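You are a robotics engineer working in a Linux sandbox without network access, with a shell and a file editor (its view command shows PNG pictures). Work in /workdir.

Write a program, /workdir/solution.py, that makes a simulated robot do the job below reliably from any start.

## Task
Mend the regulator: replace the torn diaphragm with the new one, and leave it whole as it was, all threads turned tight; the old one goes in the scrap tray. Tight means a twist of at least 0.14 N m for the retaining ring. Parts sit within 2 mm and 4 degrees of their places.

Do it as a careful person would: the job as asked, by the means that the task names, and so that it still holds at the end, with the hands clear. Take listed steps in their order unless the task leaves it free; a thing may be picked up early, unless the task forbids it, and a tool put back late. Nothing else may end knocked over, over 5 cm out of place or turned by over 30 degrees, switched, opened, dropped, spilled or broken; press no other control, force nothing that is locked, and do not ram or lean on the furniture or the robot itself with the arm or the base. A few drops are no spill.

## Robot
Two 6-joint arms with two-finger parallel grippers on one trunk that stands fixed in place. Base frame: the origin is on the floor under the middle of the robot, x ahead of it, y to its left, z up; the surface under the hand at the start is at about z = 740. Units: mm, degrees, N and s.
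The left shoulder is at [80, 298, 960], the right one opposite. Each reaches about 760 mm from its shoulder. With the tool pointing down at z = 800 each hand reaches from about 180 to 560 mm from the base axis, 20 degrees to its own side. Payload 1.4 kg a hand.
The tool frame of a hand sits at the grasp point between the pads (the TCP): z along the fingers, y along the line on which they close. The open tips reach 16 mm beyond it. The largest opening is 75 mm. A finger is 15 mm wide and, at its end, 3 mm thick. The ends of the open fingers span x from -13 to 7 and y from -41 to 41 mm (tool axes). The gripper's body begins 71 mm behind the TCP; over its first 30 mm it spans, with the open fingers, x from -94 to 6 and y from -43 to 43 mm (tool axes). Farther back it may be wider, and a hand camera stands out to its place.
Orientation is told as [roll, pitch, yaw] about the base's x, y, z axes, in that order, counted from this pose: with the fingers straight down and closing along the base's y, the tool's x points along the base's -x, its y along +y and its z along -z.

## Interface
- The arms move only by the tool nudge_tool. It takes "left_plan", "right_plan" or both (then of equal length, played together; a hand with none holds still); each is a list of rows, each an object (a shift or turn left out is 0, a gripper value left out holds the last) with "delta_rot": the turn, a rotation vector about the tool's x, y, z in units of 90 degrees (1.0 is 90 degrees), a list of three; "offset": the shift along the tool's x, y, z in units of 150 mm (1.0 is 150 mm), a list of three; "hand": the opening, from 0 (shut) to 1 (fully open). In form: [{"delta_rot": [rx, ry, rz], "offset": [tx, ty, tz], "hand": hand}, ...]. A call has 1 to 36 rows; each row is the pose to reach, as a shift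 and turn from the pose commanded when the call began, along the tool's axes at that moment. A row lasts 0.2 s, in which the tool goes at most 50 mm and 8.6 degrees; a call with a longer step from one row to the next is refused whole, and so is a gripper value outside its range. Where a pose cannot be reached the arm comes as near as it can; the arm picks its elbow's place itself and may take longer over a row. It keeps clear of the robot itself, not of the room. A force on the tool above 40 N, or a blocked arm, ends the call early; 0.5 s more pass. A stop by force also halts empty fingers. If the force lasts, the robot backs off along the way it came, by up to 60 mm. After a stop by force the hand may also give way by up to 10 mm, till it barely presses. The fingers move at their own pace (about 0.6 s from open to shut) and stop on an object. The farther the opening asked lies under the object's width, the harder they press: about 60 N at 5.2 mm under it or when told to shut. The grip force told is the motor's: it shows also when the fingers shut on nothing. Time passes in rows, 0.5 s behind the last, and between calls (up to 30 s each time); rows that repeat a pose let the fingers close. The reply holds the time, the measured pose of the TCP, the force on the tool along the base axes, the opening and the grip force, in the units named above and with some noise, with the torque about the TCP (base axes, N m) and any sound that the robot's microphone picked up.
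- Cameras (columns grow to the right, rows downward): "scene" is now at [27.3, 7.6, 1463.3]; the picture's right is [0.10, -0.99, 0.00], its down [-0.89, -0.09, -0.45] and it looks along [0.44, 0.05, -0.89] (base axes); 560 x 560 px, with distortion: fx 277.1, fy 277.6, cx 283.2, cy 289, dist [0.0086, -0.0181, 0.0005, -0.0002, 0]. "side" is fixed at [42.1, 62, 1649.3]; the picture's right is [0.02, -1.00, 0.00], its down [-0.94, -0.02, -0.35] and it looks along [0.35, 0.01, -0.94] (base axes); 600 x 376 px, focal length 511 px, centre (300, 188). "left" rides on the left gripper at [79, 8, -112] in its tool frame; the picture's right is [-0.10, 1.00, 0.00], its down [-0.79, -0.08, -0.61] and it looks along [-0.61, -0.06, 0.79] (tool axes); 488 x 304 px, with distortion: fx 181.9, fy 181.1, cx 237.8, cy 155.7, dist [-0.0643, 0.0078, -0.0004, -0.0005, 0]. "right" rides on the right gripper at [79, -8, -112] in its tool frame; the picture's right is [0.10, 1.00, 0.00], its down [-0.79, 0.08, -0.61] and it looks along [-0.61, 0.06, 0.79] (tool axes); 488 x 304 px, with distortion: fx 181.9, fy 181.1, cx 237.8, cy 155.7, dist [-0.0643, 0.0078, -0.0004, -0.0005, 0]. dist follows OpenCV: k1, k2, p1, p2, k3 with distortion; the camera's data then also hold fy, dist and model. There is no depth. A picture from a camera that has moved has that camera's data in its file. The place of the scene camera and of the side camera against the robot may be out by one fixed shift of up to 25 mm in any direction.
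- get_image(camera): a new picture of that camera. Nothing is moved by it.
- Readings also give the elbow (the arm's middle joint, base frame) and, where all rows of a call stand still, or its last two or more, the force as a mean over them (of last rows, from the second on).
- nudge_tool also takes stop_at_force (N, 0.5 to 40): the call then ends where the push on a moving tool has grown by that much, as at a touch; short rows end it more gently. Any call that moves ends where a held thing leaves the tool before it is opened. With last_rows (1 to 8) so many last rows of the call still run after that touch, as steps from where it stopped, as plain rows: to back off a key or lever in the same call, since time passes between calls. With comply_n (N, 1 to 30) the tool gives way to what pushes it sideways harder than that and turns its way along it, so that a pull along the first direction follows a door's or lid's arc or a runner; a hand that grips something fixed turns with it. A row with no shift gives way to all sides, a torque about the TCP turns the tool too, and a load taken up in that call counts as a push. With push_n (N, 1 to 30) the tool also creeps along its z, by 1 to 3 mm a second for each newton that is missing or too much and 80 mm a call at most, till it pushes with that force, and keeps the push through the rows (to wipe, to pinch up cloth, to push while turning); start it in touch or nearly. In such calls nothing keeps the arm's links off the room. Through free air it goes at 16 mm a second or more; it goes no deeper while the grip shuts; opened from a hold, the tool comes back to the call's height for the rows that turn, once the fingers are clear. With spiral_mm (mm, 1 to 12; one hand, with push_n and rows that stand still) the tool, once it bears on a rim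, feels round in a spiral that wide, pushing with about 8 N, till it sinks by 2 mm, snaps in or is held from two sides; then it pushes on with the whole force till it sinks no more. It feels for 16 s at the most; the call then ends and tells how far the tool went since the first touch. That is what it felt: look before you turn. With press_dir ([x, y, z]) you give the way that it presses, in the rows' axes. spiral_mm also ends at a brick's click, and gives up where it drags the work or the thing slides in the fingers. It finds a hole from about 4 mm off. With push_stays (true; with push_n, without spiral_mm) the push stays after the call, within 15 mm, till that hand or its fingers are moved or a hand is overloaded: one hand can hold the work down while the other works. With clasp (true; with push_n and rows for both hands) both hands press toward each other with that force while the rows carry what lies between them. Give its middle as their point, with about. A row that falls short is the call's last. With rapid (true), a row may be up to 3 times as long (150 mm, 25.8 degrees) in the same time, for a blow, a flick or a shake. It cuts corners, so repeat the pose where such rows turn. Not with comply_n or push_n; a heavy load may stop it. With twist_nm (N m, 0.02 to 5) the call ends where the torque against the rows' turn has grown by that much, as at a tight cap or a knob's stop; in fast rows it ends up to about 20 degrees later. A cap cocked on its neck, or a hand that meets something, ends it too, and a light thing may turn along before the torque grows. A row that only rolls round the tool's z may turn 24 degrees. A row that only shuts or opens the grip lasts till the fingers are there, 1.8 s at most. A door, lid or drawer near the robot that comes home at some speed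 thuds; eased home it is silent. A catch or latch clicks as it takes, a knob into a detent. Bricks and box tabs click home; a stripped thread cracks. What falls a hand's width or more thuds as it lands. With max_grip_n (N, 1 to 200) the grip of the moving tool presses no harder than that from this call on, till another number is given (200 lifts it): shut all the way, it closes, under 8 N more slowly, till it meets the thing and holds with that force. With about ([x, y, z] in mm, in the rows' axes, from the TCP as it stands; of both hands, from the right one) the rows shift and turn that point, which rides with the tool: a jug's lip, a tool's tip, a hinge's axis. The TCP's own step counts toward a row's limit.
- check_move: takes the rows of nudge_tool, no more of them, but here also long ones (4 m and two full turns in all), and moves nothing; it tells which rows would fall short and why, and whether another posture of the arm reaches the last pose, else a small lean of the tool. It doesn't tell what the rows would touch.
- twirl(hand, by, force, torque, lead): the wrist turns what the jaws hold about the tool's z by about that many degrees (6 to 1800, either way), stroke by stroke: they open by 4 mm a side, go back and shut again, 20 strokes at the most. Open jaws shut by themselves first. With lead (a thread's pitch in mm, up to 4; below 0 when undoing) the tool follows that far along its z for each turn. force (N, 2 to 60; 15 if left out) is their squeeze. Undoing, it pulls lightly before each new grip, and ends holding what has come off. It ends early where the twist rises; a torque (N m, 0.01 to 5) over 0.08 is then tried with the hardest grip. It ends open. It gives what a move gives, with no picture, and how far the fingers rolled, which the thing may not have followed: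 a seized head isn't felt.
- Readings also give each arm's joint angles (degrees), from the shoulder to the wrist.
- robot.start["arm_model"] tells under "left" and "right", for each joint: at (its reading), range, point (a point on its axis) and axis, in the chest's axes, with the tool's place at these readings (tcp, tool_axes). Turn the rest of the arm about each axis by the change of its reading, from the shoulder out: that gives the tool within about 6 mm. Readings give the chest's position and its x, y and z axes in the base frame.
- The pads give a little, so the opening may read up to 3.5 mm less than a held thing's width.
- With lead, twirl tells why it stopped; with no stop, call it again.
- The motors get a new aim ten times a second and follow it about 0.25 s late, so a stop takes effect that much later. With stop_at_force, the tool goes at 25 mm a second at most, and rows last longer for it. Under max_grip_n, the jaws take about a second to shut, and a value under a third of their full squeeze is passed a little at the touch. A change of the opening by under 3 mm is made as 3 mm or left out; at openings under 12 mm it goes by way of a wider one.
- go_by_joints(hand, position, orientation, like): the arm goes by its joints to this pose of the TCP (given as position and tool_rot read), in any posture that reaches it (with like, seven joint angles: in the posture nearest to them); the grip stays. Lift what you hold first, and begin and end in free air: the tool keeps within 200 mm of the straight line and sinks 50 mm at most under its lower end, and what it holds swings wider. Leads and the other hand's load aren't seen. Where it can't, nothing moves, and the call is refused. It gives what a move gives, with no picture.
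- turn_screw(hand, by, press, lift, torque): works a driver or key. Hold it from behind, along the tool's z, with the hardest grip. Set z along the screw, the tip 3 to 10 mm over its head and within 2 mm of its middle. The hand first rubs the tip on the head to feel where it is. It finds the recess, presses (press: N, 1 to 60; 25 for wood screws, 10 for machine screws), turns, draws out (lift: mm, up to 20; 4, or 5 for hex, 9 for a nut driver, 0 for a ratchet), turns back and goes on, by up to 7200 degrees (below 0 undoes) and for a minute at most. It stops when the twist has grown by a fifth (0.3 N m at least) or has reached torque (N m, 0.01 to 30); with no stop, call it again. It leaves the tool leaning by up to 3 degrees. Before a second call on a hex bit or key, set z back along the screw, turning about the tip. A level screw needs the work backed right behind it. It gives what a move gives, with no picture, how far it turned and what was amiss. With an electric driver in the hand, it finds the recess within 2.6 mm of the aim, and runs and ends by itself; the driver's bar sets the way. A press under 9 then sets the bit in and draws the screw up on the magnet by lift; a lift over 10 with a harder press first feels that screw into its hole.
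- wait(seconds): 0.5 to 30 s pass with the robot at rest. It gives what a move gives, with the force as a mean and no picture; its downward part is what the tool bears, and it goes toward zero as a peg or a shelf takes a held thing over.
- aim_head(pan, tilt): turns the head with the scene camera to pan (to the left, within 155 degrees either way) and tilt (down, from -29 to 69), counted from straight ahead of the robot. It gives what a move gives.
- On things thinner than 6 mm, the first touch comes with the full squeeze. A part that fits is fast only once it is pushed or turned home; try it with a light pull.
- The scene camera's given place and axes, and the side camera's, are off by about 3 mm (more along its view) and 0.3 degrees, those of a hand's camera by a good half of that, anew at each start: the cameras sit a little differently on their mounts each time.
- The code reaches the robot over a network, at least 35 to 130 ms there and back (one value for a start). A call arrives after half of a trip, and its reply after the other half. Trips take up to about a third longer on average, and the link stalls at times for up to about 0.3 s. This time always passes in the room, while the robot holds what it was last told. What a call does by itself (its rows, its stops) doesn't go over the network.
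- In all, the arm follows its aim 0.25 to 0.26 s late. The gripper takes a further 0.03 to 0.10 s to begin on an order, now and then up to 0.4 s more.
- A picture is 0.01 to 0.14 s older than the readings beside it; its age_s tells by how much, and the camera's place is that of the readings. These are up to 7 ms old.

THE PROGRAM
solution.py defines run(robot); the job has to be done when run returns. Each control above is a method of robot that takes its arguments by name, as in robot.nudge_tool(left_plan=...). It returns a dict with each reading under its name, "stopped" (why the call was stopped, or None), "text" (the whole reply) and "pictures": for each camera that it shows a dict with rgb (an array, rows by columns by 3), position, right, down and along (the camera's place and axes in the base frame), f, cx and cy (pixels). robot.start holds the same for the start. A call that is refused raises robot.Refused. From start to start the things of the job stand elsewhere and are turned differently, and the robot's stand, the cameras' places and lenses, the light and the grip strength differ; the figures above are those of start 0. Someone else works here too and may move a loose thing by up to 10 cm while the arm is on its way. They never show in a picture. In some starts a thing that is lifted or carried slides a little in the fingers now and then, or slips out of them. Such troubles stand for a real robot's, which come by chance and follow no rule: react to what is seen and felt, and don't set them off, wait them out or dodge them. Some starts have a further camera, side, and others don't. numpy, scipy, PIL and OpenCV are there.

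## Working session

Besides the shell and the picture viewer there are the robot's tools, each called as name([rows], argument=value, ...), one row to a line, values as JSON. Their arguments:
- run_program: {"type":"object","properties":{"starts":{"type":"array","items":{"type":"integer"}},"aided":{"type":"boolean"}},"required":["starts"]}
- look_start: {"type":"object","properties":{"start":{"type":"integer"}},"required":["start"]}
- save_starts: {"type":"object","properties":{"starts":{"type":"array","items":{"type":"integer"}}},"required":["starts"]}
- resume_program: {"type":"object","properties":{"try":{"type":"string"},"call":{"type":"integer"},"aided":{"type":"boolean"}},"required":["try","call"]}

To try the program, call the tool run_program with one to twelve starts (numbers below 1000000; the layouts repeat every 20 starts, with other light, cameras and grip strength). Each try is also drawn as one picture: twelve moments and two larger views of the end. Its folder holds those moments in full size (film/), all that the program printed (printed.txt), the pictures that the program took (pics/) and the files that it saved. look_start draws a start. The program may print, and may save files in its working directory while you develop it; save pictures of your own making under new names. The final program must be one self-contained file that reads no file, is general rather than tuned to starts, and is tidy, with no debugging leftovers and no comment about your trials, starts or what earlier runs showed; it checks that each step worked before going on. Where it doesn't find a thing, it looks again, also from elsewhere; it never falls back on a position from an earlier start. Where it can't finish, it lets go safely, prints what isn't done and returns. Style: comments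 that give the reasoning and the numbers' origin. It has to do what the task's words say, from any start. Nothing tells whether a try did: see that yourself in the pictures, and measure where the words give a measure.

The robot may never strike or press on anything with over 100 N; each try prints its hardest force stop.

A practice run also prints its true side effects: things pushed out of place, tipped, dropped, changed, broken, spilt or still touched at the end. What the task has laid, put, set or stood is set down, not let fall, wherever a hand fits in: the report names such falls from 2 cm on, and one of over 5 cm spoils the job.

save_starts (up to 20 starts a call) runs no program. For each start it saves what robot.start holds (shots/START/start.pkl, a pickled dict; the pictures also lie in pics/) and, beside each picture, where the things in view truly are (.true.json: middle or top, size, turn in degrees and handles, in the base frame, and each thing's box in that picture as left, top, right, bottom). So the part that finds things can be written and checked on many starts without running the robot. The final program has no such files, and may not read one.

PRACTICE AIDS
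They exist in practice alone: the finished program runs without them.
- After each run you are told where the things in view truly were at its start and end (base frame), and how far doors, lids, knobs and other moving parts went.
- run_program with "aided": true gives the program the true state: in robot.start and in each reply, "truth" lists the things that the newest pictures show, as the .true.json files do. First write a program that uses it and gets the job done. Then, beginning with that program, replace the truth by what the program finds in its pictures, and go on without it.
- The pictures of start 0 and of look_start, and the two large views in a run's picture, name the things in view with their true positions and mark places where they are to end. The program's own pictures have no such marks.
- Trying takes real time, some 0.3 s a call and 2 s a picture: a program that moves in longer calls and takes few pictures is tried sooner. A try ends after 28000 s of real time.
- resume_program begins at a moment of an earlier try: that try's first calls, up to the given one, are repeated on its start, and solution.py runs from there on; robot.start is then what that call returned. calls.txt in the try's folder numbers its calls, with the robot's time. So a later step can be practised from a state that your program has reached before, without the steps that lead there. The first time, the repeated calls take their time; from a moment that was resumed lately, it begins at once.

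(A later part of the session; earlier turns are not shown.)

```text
  twist 0.23     t421 #58 right [377.99 -33.71 783.47] aim [-1.34 -3.04 -2.98] yaw 53 F [ 1.1 -0.4 25.5] T [ 0.1  -0.03  0.23] w 57.7 53.0
  twist 0.26     t423 #58 right [377.88 -34.61 783.29] aim [-1.45 -3.93 -3.16] yaw 42 F [ 0.7 -1.5 26.7] T [ 0.15 -0.06  0.26] w 57.7 53.3
  case turned -17.0 [380. -31. 751.] true rel (-154.0, (array([379.09, -31.98, 751.  ]), -10.0, 0))
set the regulator straight 427.6
  grasp ring     t434 #60 right [380.67 -31.16 787.39] aim [ 0.67 -0.16 -0.08] yaw 35 F [-0.4  0.1  0.1] T [ 0.01  0.02 -0.01] w 57.7 53.4
  case turned 11.0 [382. -34. 751.] true rel (-154.0, (array([381.96, -34.7 , 751.  ]), 1.0, 0))

start 32: the program ran to its end; ended at 408 s after 354 calls; force stops 0; side effects: none; picture: runs/020_start32/film.png
truly, at the start (base frame, mm): new diaphragm middle [275.0, 155.0, 771.0], turned 90.0 degrees; purge cover middle [330.0, 20.0, 792.0], turned -90.0 degrees; retaining ring middle [330.0, 20.0, 785.0], turned -90.0 degrees; scrap top [360.0, -175.0, 755.0], turned -90.0 degrees; regulator case middle [313.0, 18.0, 769.0], turned -90.0 degrees; scrap tray middle [360.0, -175.0, 765.0], turned -90.0 degrees; regulator job board middle [305.0, 20.0, 752.0], turned -90.0 degrees; regulator leaflet middle [600.0, 11.0, 873.0], turned -92.0 degrees
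truly, at the end (base frame, mm): new diaphragm middle [329.0, 20.0, 785.0], turned 98.0 degrees; purge cover middle [330.0, 20.0, 792.0], turned -89.0 degrees; retaining ring middle [330.0, 20.0, 785.0], turned 122.0 degrees; torn diaphragm middle [361.0, -176.0, 761.0], turned -112.0 degrees; scrap top [360.0, -175.0, 755.0], turned -90.0 degrees; blue hose middle [452.0, -405.0, 744.0]; scrap tray middle [360.0, -175.0, 765.0], turned -90.0 degrees; red hose middle [452.0, -523.0, 744.0]; blue hose plug middle [557.0, -373.0, 747.0], turned -90.0 degrees; blue hose plug middle [557.0, -437.0, 747.0], turned -90.0 degrees; red hose plug middle [557.0, -491.0, 747.0], turned -90.0 degrees; red hose plug middle [557.0, -555.0, 747.0], turned -90.0 degrees; regulator case middle [313.0, 18.0, 769.0], turned -91.0 degrees; green hose plug middle [557.0, -609.0, 747.0], turned -90.0 degrees; regulator job board middle [305.0, 20.0, 752.0], turned -90.0 degrees
), -4.0, 0))
  grasp ring     t334 #57 left [329.45  19.59 786.54] aim [ 0.46  0.58 -0.93] yaw 42 F [-0.5 -0.2 -0.4] T [-0.02  0.02  0.  ] w 57.7 56.9
  twist 0.05     t340 #57 left [328.7   18.57 784.72] aim [-0.75 -1.02 -1.83] yaw -134 F [-2.7  2.3 10. ] T [-0.09 -0.24  0.05] w 57.7 56.9
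  case turned -3.0 [329.  20. 751.] true rel (58.0, (array([328.12,  19.91, 751.  ]), -7.0, 0))
  grasp ring     t353 #59 left [329.94  20.04 786.9 ] aim [ 0.94  0.04 -0.58] yaw 42 F [1.1 0.4 0.6] T [-0.06  0.02  0.05] w 57.3 56.6
  twist 0.01     t358 #59 left [329.25  18.   785.34] aim [-0.69 -2.05 -1.55] yaw -95 F [-2.5  1.7  8.8] T [-0.1  -0.17  0.01] w 57.3 57.1
  case turned -1.0 [328.  22. 751.] true rel (-78.0, (array([328.11,  21.61, 751.  ]), -8.0, 0))
  grasp ring     t368 #61 left [328.63  22.03 787.  ] aim [ 0.63  0.03 -0.47] yaw 42 F [-0.3 -0.9  0.7] T [0.03 0.02 0.03] w 57.3 56.5
  twist 0.03     t371 #61 left [325.54  24.15 782.38] aim [-3.09  2.12 -4.62] yaw 31 F [-0.1 -1.6 25.2] T [0.18 0.02 0.03] w 57.3 56.8
  twist 0.02     t372 #61 left [325.51  23.88 782.48] aim [-3.12  1.85 -4.52] yaw 20 F [-0.3 -0.2 23.5] T [-0.05 -0.06  0.02] w 57.3 57.0
  twist 0.02     t374 #61 left [325.49  23.44 782.36] aim [-3.13  1.41 -4.64] yaw 9 F [ 0.9 -0.4 25.1] T [ 0.06 -0.08  0.02] w 57.3 56.4
  twist 0.01     t376 #61 left [325.23  22.89 782.36] aim [-3.4   0.85 -4.64] yaw -2 F [-1.2 -0.1 25.1] T [-0.04 -0.06  0.01] w 57.3 57.3
  twist 0.09     t377 #61 left [324.96  23.03 782.16] aim [-3.67  0.99 -4.84] yaw -12 F [ 0.2 -1.1 24.9] T [0.05 0.   0.09] w 57.3 56.7
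  twist 0.10     t379 #61 left [325.06  22.71 782.16] aim [-3.56  0.67 -4.84] yaw -23 F [-0.2 -0.6 23.8] T [ 0.03 -0.05  0.1 ] w 57.3 57.0
  twist 0.19     t381 #61 left [325.25  21.52 781.84] aim [-3.37 -0.52 -5.16] yaw -33 F [-0.1 -1.2 24.1] T [-0.15  0.08  0.19] w 57.3 55.8
  twist 0.24     t382 #61 left [325.31  21.17 781.94] aim [-3.31 -0.86 -5.06] yaw -44 F [-0.2 -1.1 23.7] T [0.   0.03 0.24] w 57.3 55.8
  twist 0.20     t384 #61 left [325.01  20.9  781.95] aim [-3.61 -1.13 -5.06] yaw -55 F [-1.9  0.3 24.7] T [-0.08 -0.02  0.2 ] w 57.3 55.7
  case turned -27.0 [329.  21. 751.] true rel (-148.0, (array([328.07,  20.89, 751.  ]), -35.0, 0))
set the regulator straight 388.4
  grasp ring     t396 #63 left [328.51  21.59 786.36] aim [-0.49  0.59 -1.11] yaw -64 F [-1.   0.3 -0.3] T [ 0.01  0.05 -0.01] w 57.7 56.9
  case turned 34.0 [330.  20. 751.] true rel (-147.0, (array([330.03,  19.7 , 751.  ]), -1.0, 0))

start 24: the program ran to its end; ended at 420 s after 385 calls; force stops 0; side effects: none; picture: runs/020_start24/film.png
truly, at the start (base frame, mm): new diaphragm middle [425.0, 105.0, 771.0], turned 90.0 degrees; purge cover middle [480.0, -30.0, 792.0], turned -90.0 degrees; retaining ring middle [480.0, -30.0, 785.0], turned -90.0 degrees; scrap top [510.0, -225.0, 755.0], turned -90.0 degrees; scrap tray middle [510.0, -225.0, 765.0], turned -90.0 degrees; regulator case middle [463.0, -32.0, 769.0], turned -90.0 degrees; regulator job board middle [455.0, -30.0, 752.0], turned -90.0 degrees; blue hose middle [602.0, -455.0, 744.0]
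truly, at the end (base frame, mm): new diaphragm middle [474.0, -40.0, 785.0], turned -170.0 degrees; purge cover middle [473.0, -40.0, 792.0], turned -90.0 degrees; retaining ring middle [474.0, -40.0, 785.0], turned 57.0 degrees; torn diaphragm middle [512.0, -225.0, 761.0], turned 135.0 degrees; scrap top [510.0, -225.0, 755.0], turned -90.0 degrees; scrap tray middle [510.0, -225.0, 765.0], turned -90.0 degrees; blue hose middle [602.0, -455.0, 744.0]; regulator case middle [457.0, -43.0, 769.0], turned -91.0 degrees; red hose middle [602.0, -573.0, 744.0]; regulator job board middle [455.0, -30.0, 752.0], turned -90.0 degrees
3.5 -3.5  8.3] T [ 0.19 -0.06  0.06] w 57.2 50.9
  case turned -3.0 [481. -38. 751.] true rel (165.0, (array([480.78, -37.95, 751.  ]), -118.0, 0))
  grasp ring     t351 #59 right [480.37 -37.75 785.22] aim [-0.63  0.26 -2.25] yaw 120 F [ 0.5  0.2 -0.4] T [-0.04  0.01 -0.01] w 57.8 50.9
  twist 0.04     t356 #59 right [480.68 -39.39 782.32] aim [ 0.31 -1.65 -2.9 ] yaw -56 F [-1.7 -2.3  7. ] T [ 0.03 -0.08  0.04] w 57.8 51.1
  case turned -7.0 [477. -39. 751.] true rel (-5.0, (array([475.89, -39.07, 751.  ]), -125.0, 0))
  grasp ring     t368 #61 right [476.52 -38.79 786.71] aim [-0.48  0.21 -0.76] yaw 120 F [1.5 0.1 1.8] T [0.03 0.02 0.03] w 58.0 50.9
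  twist 0.03     t372 #61 right [477.91 -40.91 784.35] aim [ 1.39 -2.13 -2.36] yaw -19 F [ 0.7 -1.2  9.4] T [0.21 0.02 0.03] w 58.0 50.2
  case turned -1.0 [476. -39. 751.] true rel (-144.0, (array([475.63, -38.93, 751.  ]), -126.0, 0))
  grasp ring     t381 #63 right [474.86 -39.29 786.75] aim [-1.14 -0.29 -0.72] yaw 120 F [ 0.2 -0.5  1.7] T [ 0.   -0.02  0.01] w 57.5 50.9
  twist 0.04     t384 #63 right [471.8  -40.09 779.67] aim [-3.06 -0.81 -7.08] yaw 109 F [-0.1 -0.7 23.7] T [0.   0.15 0.04] w 57.5 50.7
  twist 0.02     t386 #63 right [471.89 -40.69 779.38] aim [-2.97 -1.4  -7.37] yaw 98 F [-0.2  0.4 24.3] T [0.01 0.24 0.02] w 57.5 50.8
  twist 0.02     t387 #63 right [471.88 -40.51 779.41] aim [-2.98 -1.23 -7.34] yaw 87 F [ 0.4 -0.1 24.8] T [0.07 0.25 0.02] w 57.5 51.0
  twist 0.00     t389 #63 right [472.23 -40.85 779.24] aim [-2.63 -1.57 -7.51] yaw 76 F [ 0.4  0.4 23.5] T [0.05 0.24 0.  ] w 57.5 50.6
  twist 0.03     t390 #63 right [473.2  -40.85 779.5 ] aim [-1.66 -1.57 -7.25] yaw 66 F [ 0.7 -0.7 23. ] T [0.01 0.13 0.03] w 57.5 50.6
  twist 0.12     t392 #63 right [473.47 -40.89 779.46] aim [-1.39 -1.6  -7.29] yaw 55 F [ 0.3 -1.3 24.4] T [0.04 0.12 0.12] w 57.5 51.1
  twist 0.28     t394 #63 right [473.02 -41.56 779.19] aim [-1.85 -2.28 -7.56] yaw 45 F [-0.7 -0.8 24.2] T [0.13 0.02 0.28] w 57.5 50.8
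  twist 0.26     t395 #63 right [472.06 -41.28 779.22] aim [-2.8  -1.99 -7.53] yaw 34 F [-0.4  0.2 24.5] T [-0.06  0.06  0.26] w 57.5 51.0
  case turned -18.0 [474. -38. 751.] true rel (147.0, (array([474.42, -38.61, 751.  ]), -144.0, 0))
set the regulator straight 399.7
  grasp ring     t407 #65 right [473.99 -38.39 785.93] aim [-0.01 -0.39 -1.55] yaw -40 F [-1.7 -0.2  1.1] T [ 0.   -0.04 -0.02] w 58.0 50.5
  case turned 143.0 [474. -40. 751.] true rel (148.0, (array([474.03, -41.3 , 751.  ]), -1.0, 0))

start 37: the program ran to its end; ended at 401 s after 353 calls; force stops 0; side effects: none; picture: runs/020_start37/film.png
truly, at the start (base frame, mm): new diaphragm middle [275.0, 205.0, 771.0], turned 90.0 degrees; purge cover middle [330.0, 70.0, 792.0], turned -90.0 degrees; retaining ring middle [330.0, 70.0, 785.0], turned -90.0 degrees; scrap top [360.0, -125.0, 755.0], turned -90.0 degrees; scrap tray middle [360.0, -125.0, 765.0], turned -90.0 degrees; regulator case middle [313.0, 68.0, 769.0], turned -90.0 degrees; regulator job board middle [305.0, 70.0, 752.0], turned -90.0 degrees; regulator leaflet middle [617.0, 37.0, 873.0], turned -93.0 degrees; blue hose middle [452.0, -355.0, 744.0]
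truly, at the end (base frame, mm): new diaphragm middle [329.0, 75.0, 785.0], turned 85.0 degrees; purge cover middle [329.0, 75.0, 792.0], turned -89.0 degrees; retaining ring middle [329.0, 75.0, 785.0], turned 114.0 degrees; torn diaphragm middle [360.0, -126.0, 761.0], turned -100.0 degrees; scrap top [360.0, -125.0, 755.0], turned -90.0 degrees; blue hose middle [452.0, -355.0, 744.0]; red hose middle [452.0, -473.0, 744.0]; scrap tray middle [360.0, -125.0, 765.0], turned -90.0 degrees; blue hose plug middle [558.0, -387.0, 747.0], turned -90.0 degrees; blue hose plug middle [558.0, -323.0, 747.0], turned -90.0 degrees; red hose plug middle [558.0, -441.0, 747.0], turned -90.0 degrees; regulator case middle [312.0, 73.0, 769.0], turned -90.0 degrees; red hose plug middle [558.0, -505.0, 747.0], turned -90.0 degrees; regulator job board middle [305.0, 70.0, 752.0], turned -90.0 degrees; green hose plug middle [558.0, -559.0, 747.0], turned -90.0 degrees
 -1.56] yaw -128 F [-2.  -0.7  8.1] T [0.06 0.01 0.07] w 57.9 58.7
  case turned -1.0 [330.  73. 751.] true rel (-142.0, (array([330.48,  72.63, 751.  ]), 9.0, 0))
  grasp ring     t331 #57 left [330.4   72.59 787.33] aim [ 0.4  -0.41 -0.14] yaw 48 F [0.  0.  0.4] T [0.   0.05 0.02] w 57.9 59.5
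  twist 0.07     t336 #57 left [328.37  70.89 785.55] aim [-2.02 -1.7  -1.78] yaw -128 F [-2.1  1.7 10.9] T [0.01 0.05 0.07] w 57.9 59.0
  case turned -1.0 [330.  73. 751.] true rel (42.0, (array([330.56,  72.35, 751.  ]), 8.0, 0))
  grasp ring     t350 #59 left [331.33  72.96 786.82] aim [ 1.33 -0.04 -0.65] yaw 48 F [ 0.  -0.5  1.2] T [ 0.   -0.05 -0.02] w 57.9 58.5
  twist 0.04     t354 #59 left [331.06  70.62 785.44] aim [-0.26 -2.34 -1.39] yaw -82 F [-2.2  0.6 10.7] T [-0.09 -0.18  0.04] w 57.9 59.0
  case turned -3.0 [328.  76. 751.] true rel (-86.0, (array([328.76,  75.47, 751.  ]), 5.0, 0))
  grasp ring     t363 #61 left [327.59  75.5  787.2 ] aim [-0.41 -0.5  -0.28] yaw 48 F [0.6 0.4 0.8] T [-0.01  0.05  0.  ] w 57.6 59.3
  twist 0.02     t367 #61 left [323.8   76.45 783.12] aim [-3.79  0.95 -4.07] yaw 37 F [-0.7 -0.4 26.2] T [ 0.05 -0.02  0.02] w 57.6 58.8
  twist 0.01     t368 #61 left [324.01  76.13 783.12] aim [-3.57  0.63 -4.08] yaw 26 F [-0.8  0.1 26. ] T [-0.01  0.    0.01] w 57.6 58.3
  twist 0.08     t370 #61 left [323.98  75.84 782.8 ] aim [-3.61  0.34 -4.39] yaw 15 F [ 0.2  0.4 26.1] T [ 0.   -0.01  0.08] w 57.6 58.8
  twist 0.03     t372 #61 left [324.3   75.69 782.79] aim [-3.29  0.19 -4.4 ] yaw 4 F [-0.3  0.6 24.2] T [-0.04 -0.01  0.03] w 57.6 59.2
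  twist 0.07     t373 #61 left [324.33  75.72 782.64] aim [-3.26  0.22 -4.56] yaw -6 F [-0.2  0.3 25.4] T [-0.02  0.03  0.07] w 57.6 58.6
  twist 0.11     t375 #61 left [324.72  75.77 782.23] aim [-2.87  0.27 -4.96] yaw -17 F [ 0.1  0.2 24.3] T [-0.06  0.01  0.11] w 57.3 57.9
  twist 0.23     t376 #61 left [324.74  75.11 782.21] aim [-2.85 -0.39 -4.99] yaw -27 F [-0.6 -0.3 24.4] T [-0.06  0.04  0.23] w 57.3 57.5
  twist 0.26     t378 #61 left [323.99  74.62 781.9 ] aim [-3.6  -0.89 -5.29] yaw -38 F [ 0.2 -1.2 24.7] T [0.06 0.04 0.26] w 57.3 57.7
  case turned -14.0 [328.  76. 751.] true rel (-156.0, (array([328.1 ,  75.32, 751.  ]), -9.0, 0))
set the regulator straight 382.7
  grasp ring     t390 #63 left [327.86  75.77 786.66] aim [-0.14 -0.23 -0.81] yaw -44 F [-0.4  0.8 -0.7] T [ 0.03 -0.05  0.04] w 57.3 59.0
  case turned 9.0 [329.  75. 751.] true rel (-156.0, (array([329.,  75., 751.]), 0.0, 0))

start 20: the program ran to its end; ended at 346 s after 294 calls; force stops 0; side effects: ss ring is still touched; picture: runs/020_start20/film.png
truly, at the start (base frame, mm): new diaphragm middle [325.0, 205.0, 771.0], turned 90.0 degrees; purge cover middle [380.0, 70.0, 792.0], turned -90.0 degrees; retaining ring middle [380.0, 70.0, 785.0], turned -90.0 degrees; scrap top [410.0, -125.0, 755.0], turned -90.0 degrees; regulator case middle [363.0, 68.0, 769.0], turned -90.0 degrees; regulator job board middle [355.0, 70.0, 752.0], turned -90.0 degrees; scrap tray middle [410.0, -125.0, 765.0], turned -90.0 degrees; regulator leaflet middle [645.0, 73.0, 873.0], turned -94.0 degrees
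truly, at the end (base frame, mm): new diaphragm middle [379.0, 68.0, 785.0], turned 73.0 degrees; purge cover middle [379.0, 68.0, 792.0], turned -78.0 degrees; retaining ring middle [380.0, 67.0, 816.0], turned -48.0 degrees; torn diaphragm middle [410.0, -125.0, 761.0], turned -103.0 degrees; scrap top [410.0, -125.0, 755.0], turned -90.0 degrees; regulator case middle [363.0, 63.0, 769.0], turned -81.0 degrees; regulator job board middle [355.0, 70.0, 752.0], turned -90.0 degrees; scrap tray middle [410.0, -125.0, 765.0], turned -90.0 degrees; regulator leaflet middle [645.0, 73.0, 873.0], turned -94.0 degrees; blue hose middle [502.0, -355.0, 744.0]; red hose middle [502.0, -473.0, 744.0]; blue hose plug middle [608.0, -387.0, 747.0], turned -90.0 degrees; blue hose plug middle [608.0, -323.0, 747.0], turned -90.0 degrees; red hose plug middle [608.0, -441.0, 747.0], turned -90.0 degrees; red hose plug middle [608.0, -505.0, 747.0], turned -90.0 degrees; green hose plug middle [608.0, -559.0, 747.0], turned -90.0 degrees
 0.21  0.53 -0.5 ] yaw 49 F [0.8 0.2 0.5] T [-0.04  0.02 -0.04] w 10.2 17.8
   held old [ -1.73   2.13 -10.45] tilt 1 edges 148
  let go old     t191 #34 right [ 412.16 -126.56  763.89] aim [ 0.44  0.57 -1.56] yaw 27 F [-2.2 -1.4  4.5] T [-0.07  0.07  0.  ] w 10.2 18.0
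  lies old tray (array([ 410., -125.,  755.]), -13.0, 0)
put the new diaphragm in 194.4
  grasp new      t206 #37 left [324.61 205.44 774.94] aim [-0.39  0.44 -1.53] yaw -20 F [0.1 0.8 0.4] T [ 0.   -0.01 -0.01] w 10.2 18.2
   held new [-0.07 -0.81 -9.56] tilt 0 edges 130
   held new [  0.26  -0.8  -10.38] tilt 0 edges 118
  let go new     t214 #39 left [377.95  69.61 788.96] aim [-0.27  0.17 -0.41] yaw -36 F [0.  0.3 2.4] T [ 0.   -0.04  0.01] w 10.2 18.3
  lies new case (array([378.,  69., 779.]), 164.0, 0)
put the purge cover back 218.1
   MOVED cover [321. -28. 751.] (array([265., -10., 751.]), -9.0, 0)
  grasp cover    t230 #43 left [264.49  -8.82 763.56] aim [-0.51  1.18 -1.41] yaw -56 F [-0.4  0.1 -0.1] T [-0.01  0.01  0.02] w 27.1 17.3
   held cover [ -0.2   -1.12 -12.87] tilt 0 edges 137
   held cover [ -0.22  -0.49 -13.42] tilt 0 edges 134
   held cover [ -0.31  -0.41 -13.27] tilt 1 edges 133
   held cover [ -0.67  -0.55 -13.83] tilt 1 edges 133
  let go cover   t274 #47 left [379.39  68.78 794.08] aim [-0.28 -0.77 -1.75] yaw -36 F [-0.6  0.2  0.8] T [-0.02  0.03 -0.04] w 27.1 17.6
  lies cover case (array([379.,  68., 782.]), 12.0, 0)
set the ring on the neck 277.9
  grasp ring     t285 #50 left [408.22 178.33 759.03] aim [ 0.22  0.33 -1.45] yaw -19 F [-0.8  0.7  0.6] T [-0.04 -0.02  0.01] w 57.1 59.4
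   held ring [ 0.08 -1.12 -8.88] tilt 1 edges 132
   held ring [ 0.74 -0.68 -8.3 ] tilt 1 edges 145
   held ring [ 0.39 -1.22 -8.95] tilt 0 edges 146
   held ring [ 0.68 -0.78 -8.17] tilt 0 edges 144
Traceback (most recent call last):
  File "solution.py", line 884, in run
    job.step=title; print(title,job.reading['time_s']); step()
                                                        ~~~~^^
  File "solution.py", line 812, in <lambda>
    ('set the ring on the neck', lambda: self.carry('ring', 'case')),
                                         ~~~~~~~~~~^^^^^^^^^^^^^^^^
  File "solution.py", line 682, in carry
    self.seat(lambda point: self.attitude(point, lean))
    ~~~~~~~~~^^^^^^^^^^^^^^^^^^^^^^^^^^^^^^^^^^^^^^^^^^
  File "solution.py", line 668, in seat
    raise Trouble('the %s does not go home' % PARTS[name].title)
<run_path>.Trouble: the retaining ring does not go home
```

```bash
cd /workdir; for s in 20 23 24 25 27 28 29 30 32 37; do echo "== $s"; grep -E "MOVED|slipped|!!|not in view|Trouble" runs/020_start$s/printed.txt | cut -c1-220; grep -c held runs/020_start$s/printed.txt; done; tail -45 runs/020_start20/calls.txt | cut -c1-200
```

```text
== 20
   MOVED cover [321. -28. 751.] (array([265., -10., 751.]), -9.0, 0)
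    raise Trouble('the %s does not go home' % PARTS[name].title)
<run_path>.Trouble: the retaining ring does not go home
13
== 23
   MOVED case [430.  20. 751.] (array([425.,  22., 751.]), 55.0, 0)
   MOVED case [425.  21. 751.] (array([420.,  23., 751.]), 64.0, 0)
10
== 24
   MOVED case [485. -31. 751.] (array([487., -42., 751.]), 122.0, 0)
   MOVED case [488. -43. 751.] (array([483., -40., 751.]), -114.0, 0)
9
== 25
   MOVED case [481.  20. 751.] (array([477.,  15., 751.]), 119.0, 0)
   MOVED new [476.03  17.92 784.51] (array([475.,  17., 776.]), 166.0, 16)
   MOVED new [475.  17. 776.] (array([475.,  17., 776.]), 166.0, 16)
   MOVED new [475.  17. 776.] (array([475.,  17., 776.]), 166.0, 16)
   MOVED new [473.19  18.87 786.6 ] (array([475.,  17., 772.]), 167.0, 20)
   MOVED new [475.  17. 772.] (array([475.,  17., 772.]), 167.0, 20)
   MOVED new [475.  17. 772.] (array([475.,  17., 772.]), 167.0, 20)
15
== 27
10
== 28
   !! 154.5 stopped in row 5 (left hand): the held thing left the tool; the commanded pose is now the measured one
The purge cover slipped out of the fingers; looking for it.
   MOVED case [376. 127. 751.] (array([371., 132., 751.]), -25.0, 0)
12
== 29
10
== 30
   MOVED case [380. -30. 751.] (array([372., -37., 751.]), 0.0, 0)
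10
== 32
9
== 37
9
250 277.9 s nudge_tool
251 277.9 s get_image
252 278.9 s nudge_tool
253 280.6 s nudge_tool
254 281.4 s nudge_tool
255 281.4 s get_image
256 282.2 s nudge_tool
257 282.3 s get_image
258 283.5 s nudge_tool
259 284.9 s nudge_tool
260 286.1 s nudge_tool
261 287.7 s nudge_tool
262 289.2 s nudge_tool
263 289.3 s get_image
264 290.1 s nudge_tool
265 290.1 s get_image
266 291.5 s nudge_tool
267 292.3 s nudge_tool
268 293.1 s nudge_tool
269 293.8 s nudge_tool
270 294.6 s nudge_tool
271 296.1 s nudge_tool
272 299.8 s nudge_tool
273 303.6 s nudge_tool
274 307.5 s nudge_tool
275 309.5 s nudge_tool
276 310.3 s nudge_tool
277 310.3 s get_image
278 311.5 s nudge_tool
279 312.3 s nudge_tool
280 313.2 s nudge_tool
281 313.9 s nudge_tool
282 315.4 s nudge_tool
283 319.2 s nudge_tool
284 323.0 s nudge_tool
285 326.8 s nudge_tool
286 328.8 s nudge_tool
287 329.5 s nudge_tool
288 329.6 s get_image
289 330.8 s nudge_tool
290 332.2 s nudge_tool
291 336.0 s nudge_tool
292 339.7 s nudge_tool
293 343.5 s nudge_tool
294 345.5 s nudge_tool
```

```bash
cd /workdir; for s in 23 24 25 30; do echo "== $s"; grep -vE "twist|case turned|grasp ring" runs/020_start$s/printed.txt | cut -c1-150; done
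```

```text
== 23
find the work 0.0
unscrew the retaining ring 3.9
   MOVED case [430.  20. 751.] (array([425.,  22., 751.]), 55.0, 0)
   MOVED case [425.  21. 751.] (array([420.,  23., 751.]), 64.0, 0)
lay the ring aside 146.8
   held ring [-0.05  0.87 -9.75] tilt 0 edges 91
  let go ring    t153 #24 left [471.87 121.55 758.99] aim [ 0.02  0.62 -1.76] yaw -23 F [-2.1 -1.2  6.3] T [ 0.03 -0.06  0.02] w 58.0 55.2
  lies ring mat (array([472., 123., 751.]), 111.0, 0)
lift the purge cover out 156.6
  grasp cover    t165 #27 left [416.45  24.87 792.78] aim [-1.55 -0.13 -3.2 ] yaw -37 F [-2.7  2.3  0.8] T [-0.07 -0.03 -0.04] w 27.0 16.4
   held cover [  1.2    1.24 -12.1 ] tilt 0 edges 168
  let go cover   t172 #28 left [318.92  80.5  760.79] aim [-1.66 -0.08 -2.3 ] yaw -40 F [-2.   0.3  3.7] T [0.06 0.   0.07] w 27.0 17.0
  lies cover mat (array([320.,  81., 751.]), 63.0, 0)
put the torn diaphragm in the scrap tray 175.4
  grasp old      t196 #35 right [418.44  25.58 789.4 ] aim [ 0.44  0.58 -1.07] yaw 42 F [ 1.8  1.2 -0.5] T [0.   0.01 0.02] w 10.1 16.5
   held old [ -1.24   1.12 -10.17] tilt 0 edges 124
  let go old     t202 #36 right [ 461.57 -177.45  764.19] aim [ 0.32 -1.33 -0.98] yaw 17 F [-1.5 -0.7  4.2] T [-0.04 -0.02  0.01] w 10.4 16.6
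  lies old tray (array([ 461., -175.,  755.]), 43.0, 0)
put the new diaphragm in 206.8
  grasp new      t219 #39 left [375.16 156.04 775.41] aim [ 0.16  1.04 -1.06] yaw -25 F [-2.7  0.4 -0.8] T [ 0.   -0.04  0.03] w 9.9 29.6
   held new [  0.51   0.26 -10.45] tilt 1 edges 135
   held new [  0.85   1.65 -12.43] tilt 0 edges 132
  let go new     t231 #41 left [416.98  25.31 789.98] aim [-0.4   0.36 -1.45] yaw -37 F [1.1 1.3 2.3] T [ 0.04  0.03 -0.04] w 9.9 30.3
  lies new case (array([418.,  26., 779.]), 168.0, 0)
put the purge cover back 234.8
  grasp cover    t242 #44 left [320.83  82.06 764.2 ] aim [ 0.83  1.06 -0.78] yaw -40 F [ 0.3 -1.5  0.2] T [0.03 0.01 0.06] w 27.0 16.6
   held cover [  0.73  -0.45 -14.09] tilt 0 edges 143
   held cover [  0.76   0.51 -13.47] tilt 0 edges 139
  let go cover   t253 #46 left [416.26  25.4  795.02] aim [-0.99 -0.09 -0.45] yaw -37 F [-2.8  2.4  0.9] T [-0.03  0.03 -0.02] w 27.0 16.5
  lies cover case (array([418.,  26., 782.]), 65.0, 0)
set the ring on the neck 256.4
   held ring [ 1.04  0.09 -9.52] tilt 0 edges 149
   held ring [ 0.98 -0.03 -8.97] tilt 0 edges 152
   held ring [  0.9   -1.1  -10.59] tilt 1 edges 152
  let go ring    t298 #52 left [416.67  27.35 790.54] aim [-0.43  0.25 -1.8 ] yaw -38 F [-0.1 -0.3  0.5] T [-0.07  0.   -0.01] w 58.0 55.2
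  lies ring case (array([418.,  27., 782.]), 96.0, 0)
turn the ring tight 301.7
set the regulator straight 404.4
== 24
find the work 0.0
unscrew the retaining ring 3.8
   MOVED case [485. -31. 751.] (array([487., -42., 751.]), 122.0, 0)
   MOVED case [488. -43. 751.] (array([483., -40., 751.]), -114.0, 0)
lay the ring aside 153.1
   held ring [-1.02  0.85 -8.58] tilt 0 edges 167
  let go ring    t159 #24 right [ 403.85 -114.03  757.88] aim [ 1.03  0.02 -1.7 ] yaw 29 F [-0.2 -1.8  4.7] T [ 0.07  0.14 -0.02] w 58.0 50.5
  lies ring mat (array([ 404., -114.,  751.]), -148.0, 0)
lift the purge cover out 162.6
  grasp cover    t174 #27 right [483.94 -39.94 794.2 ] aim [-0.06  0.06 -1.77] yaw 32 F [0.6 0.3 0.1] T [-0.02 -0.02 -0.03] w 27.0 19.5
   held cover [ -0.71  -0.59 -12.43] tilt 0 edges 138
  let go cover   t180 #28 right [382.26   3.15 761.77] aim [-0.24  0.78 -1.65] yaw 43 F [-3.  -3.7  4.3] T [ 0.09 -0.02 -0.01] w 27.0 18.8
  lies cover mat (array([383.,   5., 751.]), -100.0, 0)
put the torn diaphragm in the scrap tray 183.8
  grasp old      t193 #31 right [483.66 -40.58 788.87] aim [ 0.66 -0.58 -1.6 ] yaw 32 F [0.5 0.5 1.1] T [-0.04  0.05  0.01] w 10.0 18.0
   held old [-1.49  0.42 -9.52] tilt 1 edges 116
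  let go old     t199 #32 right [ 512.6  -226.16  762.93] aim [ 1.11 -0.74 -1.59] yaw 9 F [-3.8 -0.2  3.2] T [-0.03  0.02 -0.01] w 10.0 17.5
  lies old tray (array([ 512., -225.,  755.]), -135.0, 0)
put the new diaphragm in 203.6
  grasp new      t228 #39 left [425.83 105.88 775.7 ] aim [ 0.83  0.88 -1.37] yaw -28 F [-0.5 -0.2  1.3] T [0.04 0.05 0.  ] w 10.0 17.2
   held new [  0.16  -0.85 -11.77] tilt 0 edges 126
   held new [ -0.42  -0.83 -11.62] tilt 0 edges 107
  let go new     t238 #41 left [482.99 -39.22 789.63] aim [ 0.1  -0.55 -0.98] yaw -39 F [-3.7  2.3  4.3] T [0.07 0.05 0.  ] w 10.0 17.6
  lies new case (array([483., -40., 779.]), 169.0, 0)
put the purge cover back 242.3
  grasp cover    t259 #44 right [382.01   6.58 764.49] aim [-0.99  1.58 -0.48] yaw 43 F [-1.3 -1.2  0.6] T [-0.06 -0.01  0.01] w 27.0 18.6
   held cover [ -1.5    1.35 -14.73] tilt 0 edges 153
   held cover [ -0.77  -0.3  -14.35] tilt 0 edges 120
  let go cover   t269 #46 right [484.27 -39.13 795.4 ] aim [ 0.52  0.59 -0.94] yaw 32 F [ 0.  -0.3  0.3] T [-0.01  0.    0.02] w 27.0 18.7
  lies cover case (array([483., -39., 782.]), -112.0, 0)
set the ring on the neck 273.2
   held ring [ 0.38  0.46 -8.55] tilt 0 edges 141
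   held ring [-0.36  1.09 -8.65] tilt 0 edges 133
  let go ring    t290 #51 right [484.08 -41.1  789.95] aim [ 0.73 -1.   -0.45] yaw 32 F [-0.4 -0.5  3.5] T [ 0.    0.07 -0.02] w 57.8 50.4
  lies ring case (array([483., -39., 782.]), -144.0, 0)
turn the ring tight 294.1
set the regulator straight 399.7
== 25
find the work 0.0
unscrew the retaining ring 4.4
   MOVED case [481.  20. 751.] (array([477.,  15., 751.]), 119.0, 0)
lay the ring aside 139.4
   held ring [ -0.11  -0.14 -10.26] tilt 0 edges 132
  let go ring    t146 #22 left [366.52  36.59 758.66] aim [-0.38 -0.37 -2.58] yaw -41 F [ 0.4 -0.8  3.8] T [ 0.01  0.1  -0.03] w 57.6 58.2
  lies ring mat (array([367.,  36., 751.]), 33.0, 0)
lift the purge cover out 149.5
  grasp cover    t161 #25 left [474.74  16.53 793.39] aim [-0.26  0.53 -2.58] yaw -34 F [-2.4  1.9  0.5] T [ 0.   -0.03 -0.03] w 27.2 17.0
   held cover [ -2.41  -0.53 -11.59] tilt 0 edges 104
  let go cover   t168 #26 left [499.07 202.32 760.16] aim [-0.12 -0.02 -2.41] yaw -13 F [-0.5 -0.6  4. ] T [-0.06  0.    0.02] w 27.2 16.7
  lies cover mat (array([497., 202., 751.]), 147.0, 0)
put the torn diaphragm in the scrap tray 172.6
  grasp old      t197 #33 right [475.36  16.21 789.66] aim [ 0.36  0.21 -0.81] yaw 38 F [2.  1.1 2.7] T [0.   0.09 0.03] w 10.4 16.5
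   held old [ -1.7    2.31 -10.71] tilt 1 edges 122
  let go old     t204 #34 right [ 511.93 -177.89  763.9 ] aim [ 0.21 -0.59 -1.81] yaw 16 F [-0.2 -0.1  3.8] T [-0.05  0.03 -0.02] w 9.9 29.7
  lies old tray (array([ 512., -175.,  755.]), 104.0, 0)
put the new diaphragm in 207.6
  grasp new      t224 #37 left [426.01 155.65 776.05] aim [ 1.01  0.65 -0.43] yaw -22 F [ 0.2 -0.1  0. ] T [-0.03 -0.02 -0.01] w 10.1 16.8
   held new [ -0.4    0.49 -11.37] tilt 0 edges 129
   held new [ -0.75   0.23 -11.67] tilt 1 edges 118
   held new [ -0.32   0.01 -12.52] tilt 2 edges 127
  let go new     t254 #40 left [475.93  17.35 792.98] aim [1.01 0.57 1.48] yaw -34 F [ 0.7 -0.4  4.4] T [-0.01 -0.05  0.04] w 10.1 17.7
   MOVED new [476.03  17.92 784.51] (array([475.,  17., 776.]), 166.0, 16)
  lies new None (array([475.,  17., 776.]), 166.0, 16)
   MOVED new [475.  17. 776.] (array([475.,  17., 776.]), 166.0, 16)
   MOVED new [475.  17. 776.] (array([475.,  17., 776.]), 166.0, 16)
  grasp new      t268 #43 left [475.12  16.   789.21] aim [ 0.12 -1.    1.74] yaw -34 F [-0.7  0.8  2.3] T [ 0.   -0.05  0.01] w 9.9 30.7
   held new [ -0.89  -1.72 -16.42] tilt 13 edges 129
   held new [ -1.48  -1.84 -16.63] tilt 14 edges 128
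  let go new     t276 #45 left [476.03  19.07 796.09] aim [-0.04  0.44  0.47] yaw -34 F [ 2.3 -1.8 -0.3] T [-0.01  0.01  0.01] w 9.9 30.8
   MOVED new [473.19  18.87 786.6 ] (array([475.,  17., 772.]), 167.0, 20)
  lies new None (array([475.,  17., 772.]), 167.0, 20)
   MOVED new [475.  17. 772.] (array([475.,  17., 772.]), 167.0, 20)
   MOVED new [475.  17. 772.] (array([475.,  17., 772.]), 167.0, 20)
  grasp new      t289 #48 left [476.38  13.97 787.73] aim [ 1.38 -3.03  4.26] yaw -34 F [-0.7 -0.1  5.8] T [ 0.05 -0.01  0.  ] w 10.3 19.0
   held new [ -1.94   2.95 -10.15] tilt 1 edges 130
   held new [ -3.73   2.02 -11.09] tilt 0 edges 110
  let go new     t298 #50 left [477.9   16.07 788.85] aim [ 0.58  0.3  -1.23] yaw -34 F [ 0.2 -0.4  3.2] T [ 0.01 -0.04  0.04] w 10.1 18.4
  lies new case (array([473.,  17., 779.]), 163.0, 0)
put the purge cover back 302.4
  grasp cover    t314 #53 left [497.41 202.67 763.85] aim [ 0.41  0.67 -1.12] yaw -12 F [ 1.8 -0.1  1.3] T [-0.03  0.05  0.02] w 27.2 17.1
   held cover [  2.16  -1.64 -13.28] tilt 0 edges 137
   held cover [  1.73  -1.54 -13.48] tilt 1 edges 136
   held cover [  2.5   -1.37 -14.23] tilt 1 edges 135
  let go cover   t350 #56 left [471.15  18.43 794.42] aim [ 0.65  1.04 -1.8 ] yaw -34 F [-2.   1.7  1.2] T [ 0.05  0.01 -0.02] w 27.2 16.3
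  lies cover case (array([473.,  17., 782.]), 125.0, 0)
set the ring on the neck 353.6
   held ring [-0.61 -0.77 -7.3 ] tilt 0 edges 136
   held ring [-0.99 -1.14 -8.47] tilt 0 edges 146
  let go ring    t376 #61 left [474.26  17.14 790.31] aim [ 0.29 -1.01  0.09] yaw -34 F [0.5 0.7 0. ] T [0.01 0.   0.01] w 57.6 57.9
  lies ring case (array([473.,  17., 782.]), 39.0, 0)
turn the ring tight 379.6
set the regulator straight 486.8
== 30
find the work 0.0
unscrew the retaining ring 4.7
   MOVED case [380. -30. 751.] (array([372., -37., 751.]), 0.0, 0)
lay the ring aside 144.3
   held ring [-0.5   1.13 -9.2 ] tilt 0 edges 172
  let go ring    t150 #22 right [ 317.15 -135.12  758.81] aim [-0.13 -0.78 -1.39] yaw 33 F [-0.9 -1.1  7.3] T [0.15 0.11 0.03] w 58.1 53.2
  lies ring mat (array([ 317., -135.,  751.]), 32.0, 0)
lift the purge cover out 154.5
  grasp cover    t167 #25 right [377.08 -33.61 794.94] aim [ 0.08  0.39 -1.03] yaw 40 F [2.9 1.5 0.7] T [0.01 0.03 0.08] w 27.4 16.1
   held cover [ -1.06   1.41 -12.09] tilt 1 edges 123
  let go cover   t174 #26 right [ 448.95 -110.89  762.46] aim [ 1.1  -1.28 -0.62] yaw 26 F [-1.8 -1.7  5.9] T [0.04 0.   0.03] w 27.4 16.5
  lies cover mat (array([ 449., -111.,  751.]), -5.0, 0)
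put the torn diaphragm in the scrap tray 179.4
  grasp old      t191 #29 right [377.29 -33.99 788.14] aim [ 0.29  0.01 -2.33] yaw 40 F [-0.7 -0.4 -0.1] T [ 0.    0.01 -0.02] w 10.4 25.4
   held old [-1.69  1.5  -7.9 ] tilt 1 edges 108
  let go old     t197 #30 right [ 411.37 -227.7   761.96] aim [-0.31 -1.2  -0.94] yaw 12 F [-1.5 -0.7  3.2] T [0.   0.02 0.  ] w 10.4 15.7
  lies old tray (array([ 411., -227.,  755.]), -18.0, 0)
put the new diaphragm in 201.5
  grasp new      t214 #33 right [325.19 105.27 774.45] aim [ 0.19  0.27 -2.03] yaw 57 F [1.  1.7 0.5] T [-0.05 -0.06 -0.01] w 10.0 25.1
   held new [ -1.01  -0.44 -10.04] tilt 0 edges 151
   held new [-1.22 -0.51 -9.61] tilt 0 edges 139
  let go new     t229 #35 right [380.04 -30.85 788.39] aim [ 1.42  1.72 -0.22] yaw 40 F [0.7 0.6 0.6] T [-0.02  0.03  0.01] w 10.0 24.4
  lies new case (array([380., -32., 779.]), 163.0, 0)
put the purge cover back 233.0
  grasp cover    t244 #38 right [ 448.49 -110.94  762.48] aim [-0.51  0.06 -2.49] yaw 26 F [-1.8 -1.4 -0.3] T [0.02 0.   0.01] w 27.4 16.4
   held cover [  0.54   1.5  -11.89] tilt 0 edges 153
   held cover [ -0.22   1.88 -11.79] tilt 0 edges 142
   held cover [  0.27   0.9  -12.66] tilt 1 edges 149
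  let go cover   t286 #41 right [380.08 -33.67 794.56] aim [ 0.35 -0.76 -0.1 ] yaw 40 F [0.3 1.1 1. ] T [-0.01  0.04  0.  ] w 27.4 15.8
  lies cover case (array([380., -32., 782.]), 9.0, 0)
set the ring on the neck 290.4
   held ring [ 0.28  1.19 -9.55] tilt 0 edges 153
   held ring [  0.33   1.4  -10.27] tilt 0 edges 154
  let go ring    t310 #46 right [379.78 -32.59 791.47] aim [ 0.12  0.82 -0.54] yaw 40 F [ 0.3 -0.7  3.3] T [-0.02 -0.11 -0.06] w 58.1 53.0
  lies ring case (array([381., -32., 782.]), 39.0, 0)
turn the ring tight 314.1
set the regulator straight 427.6
```

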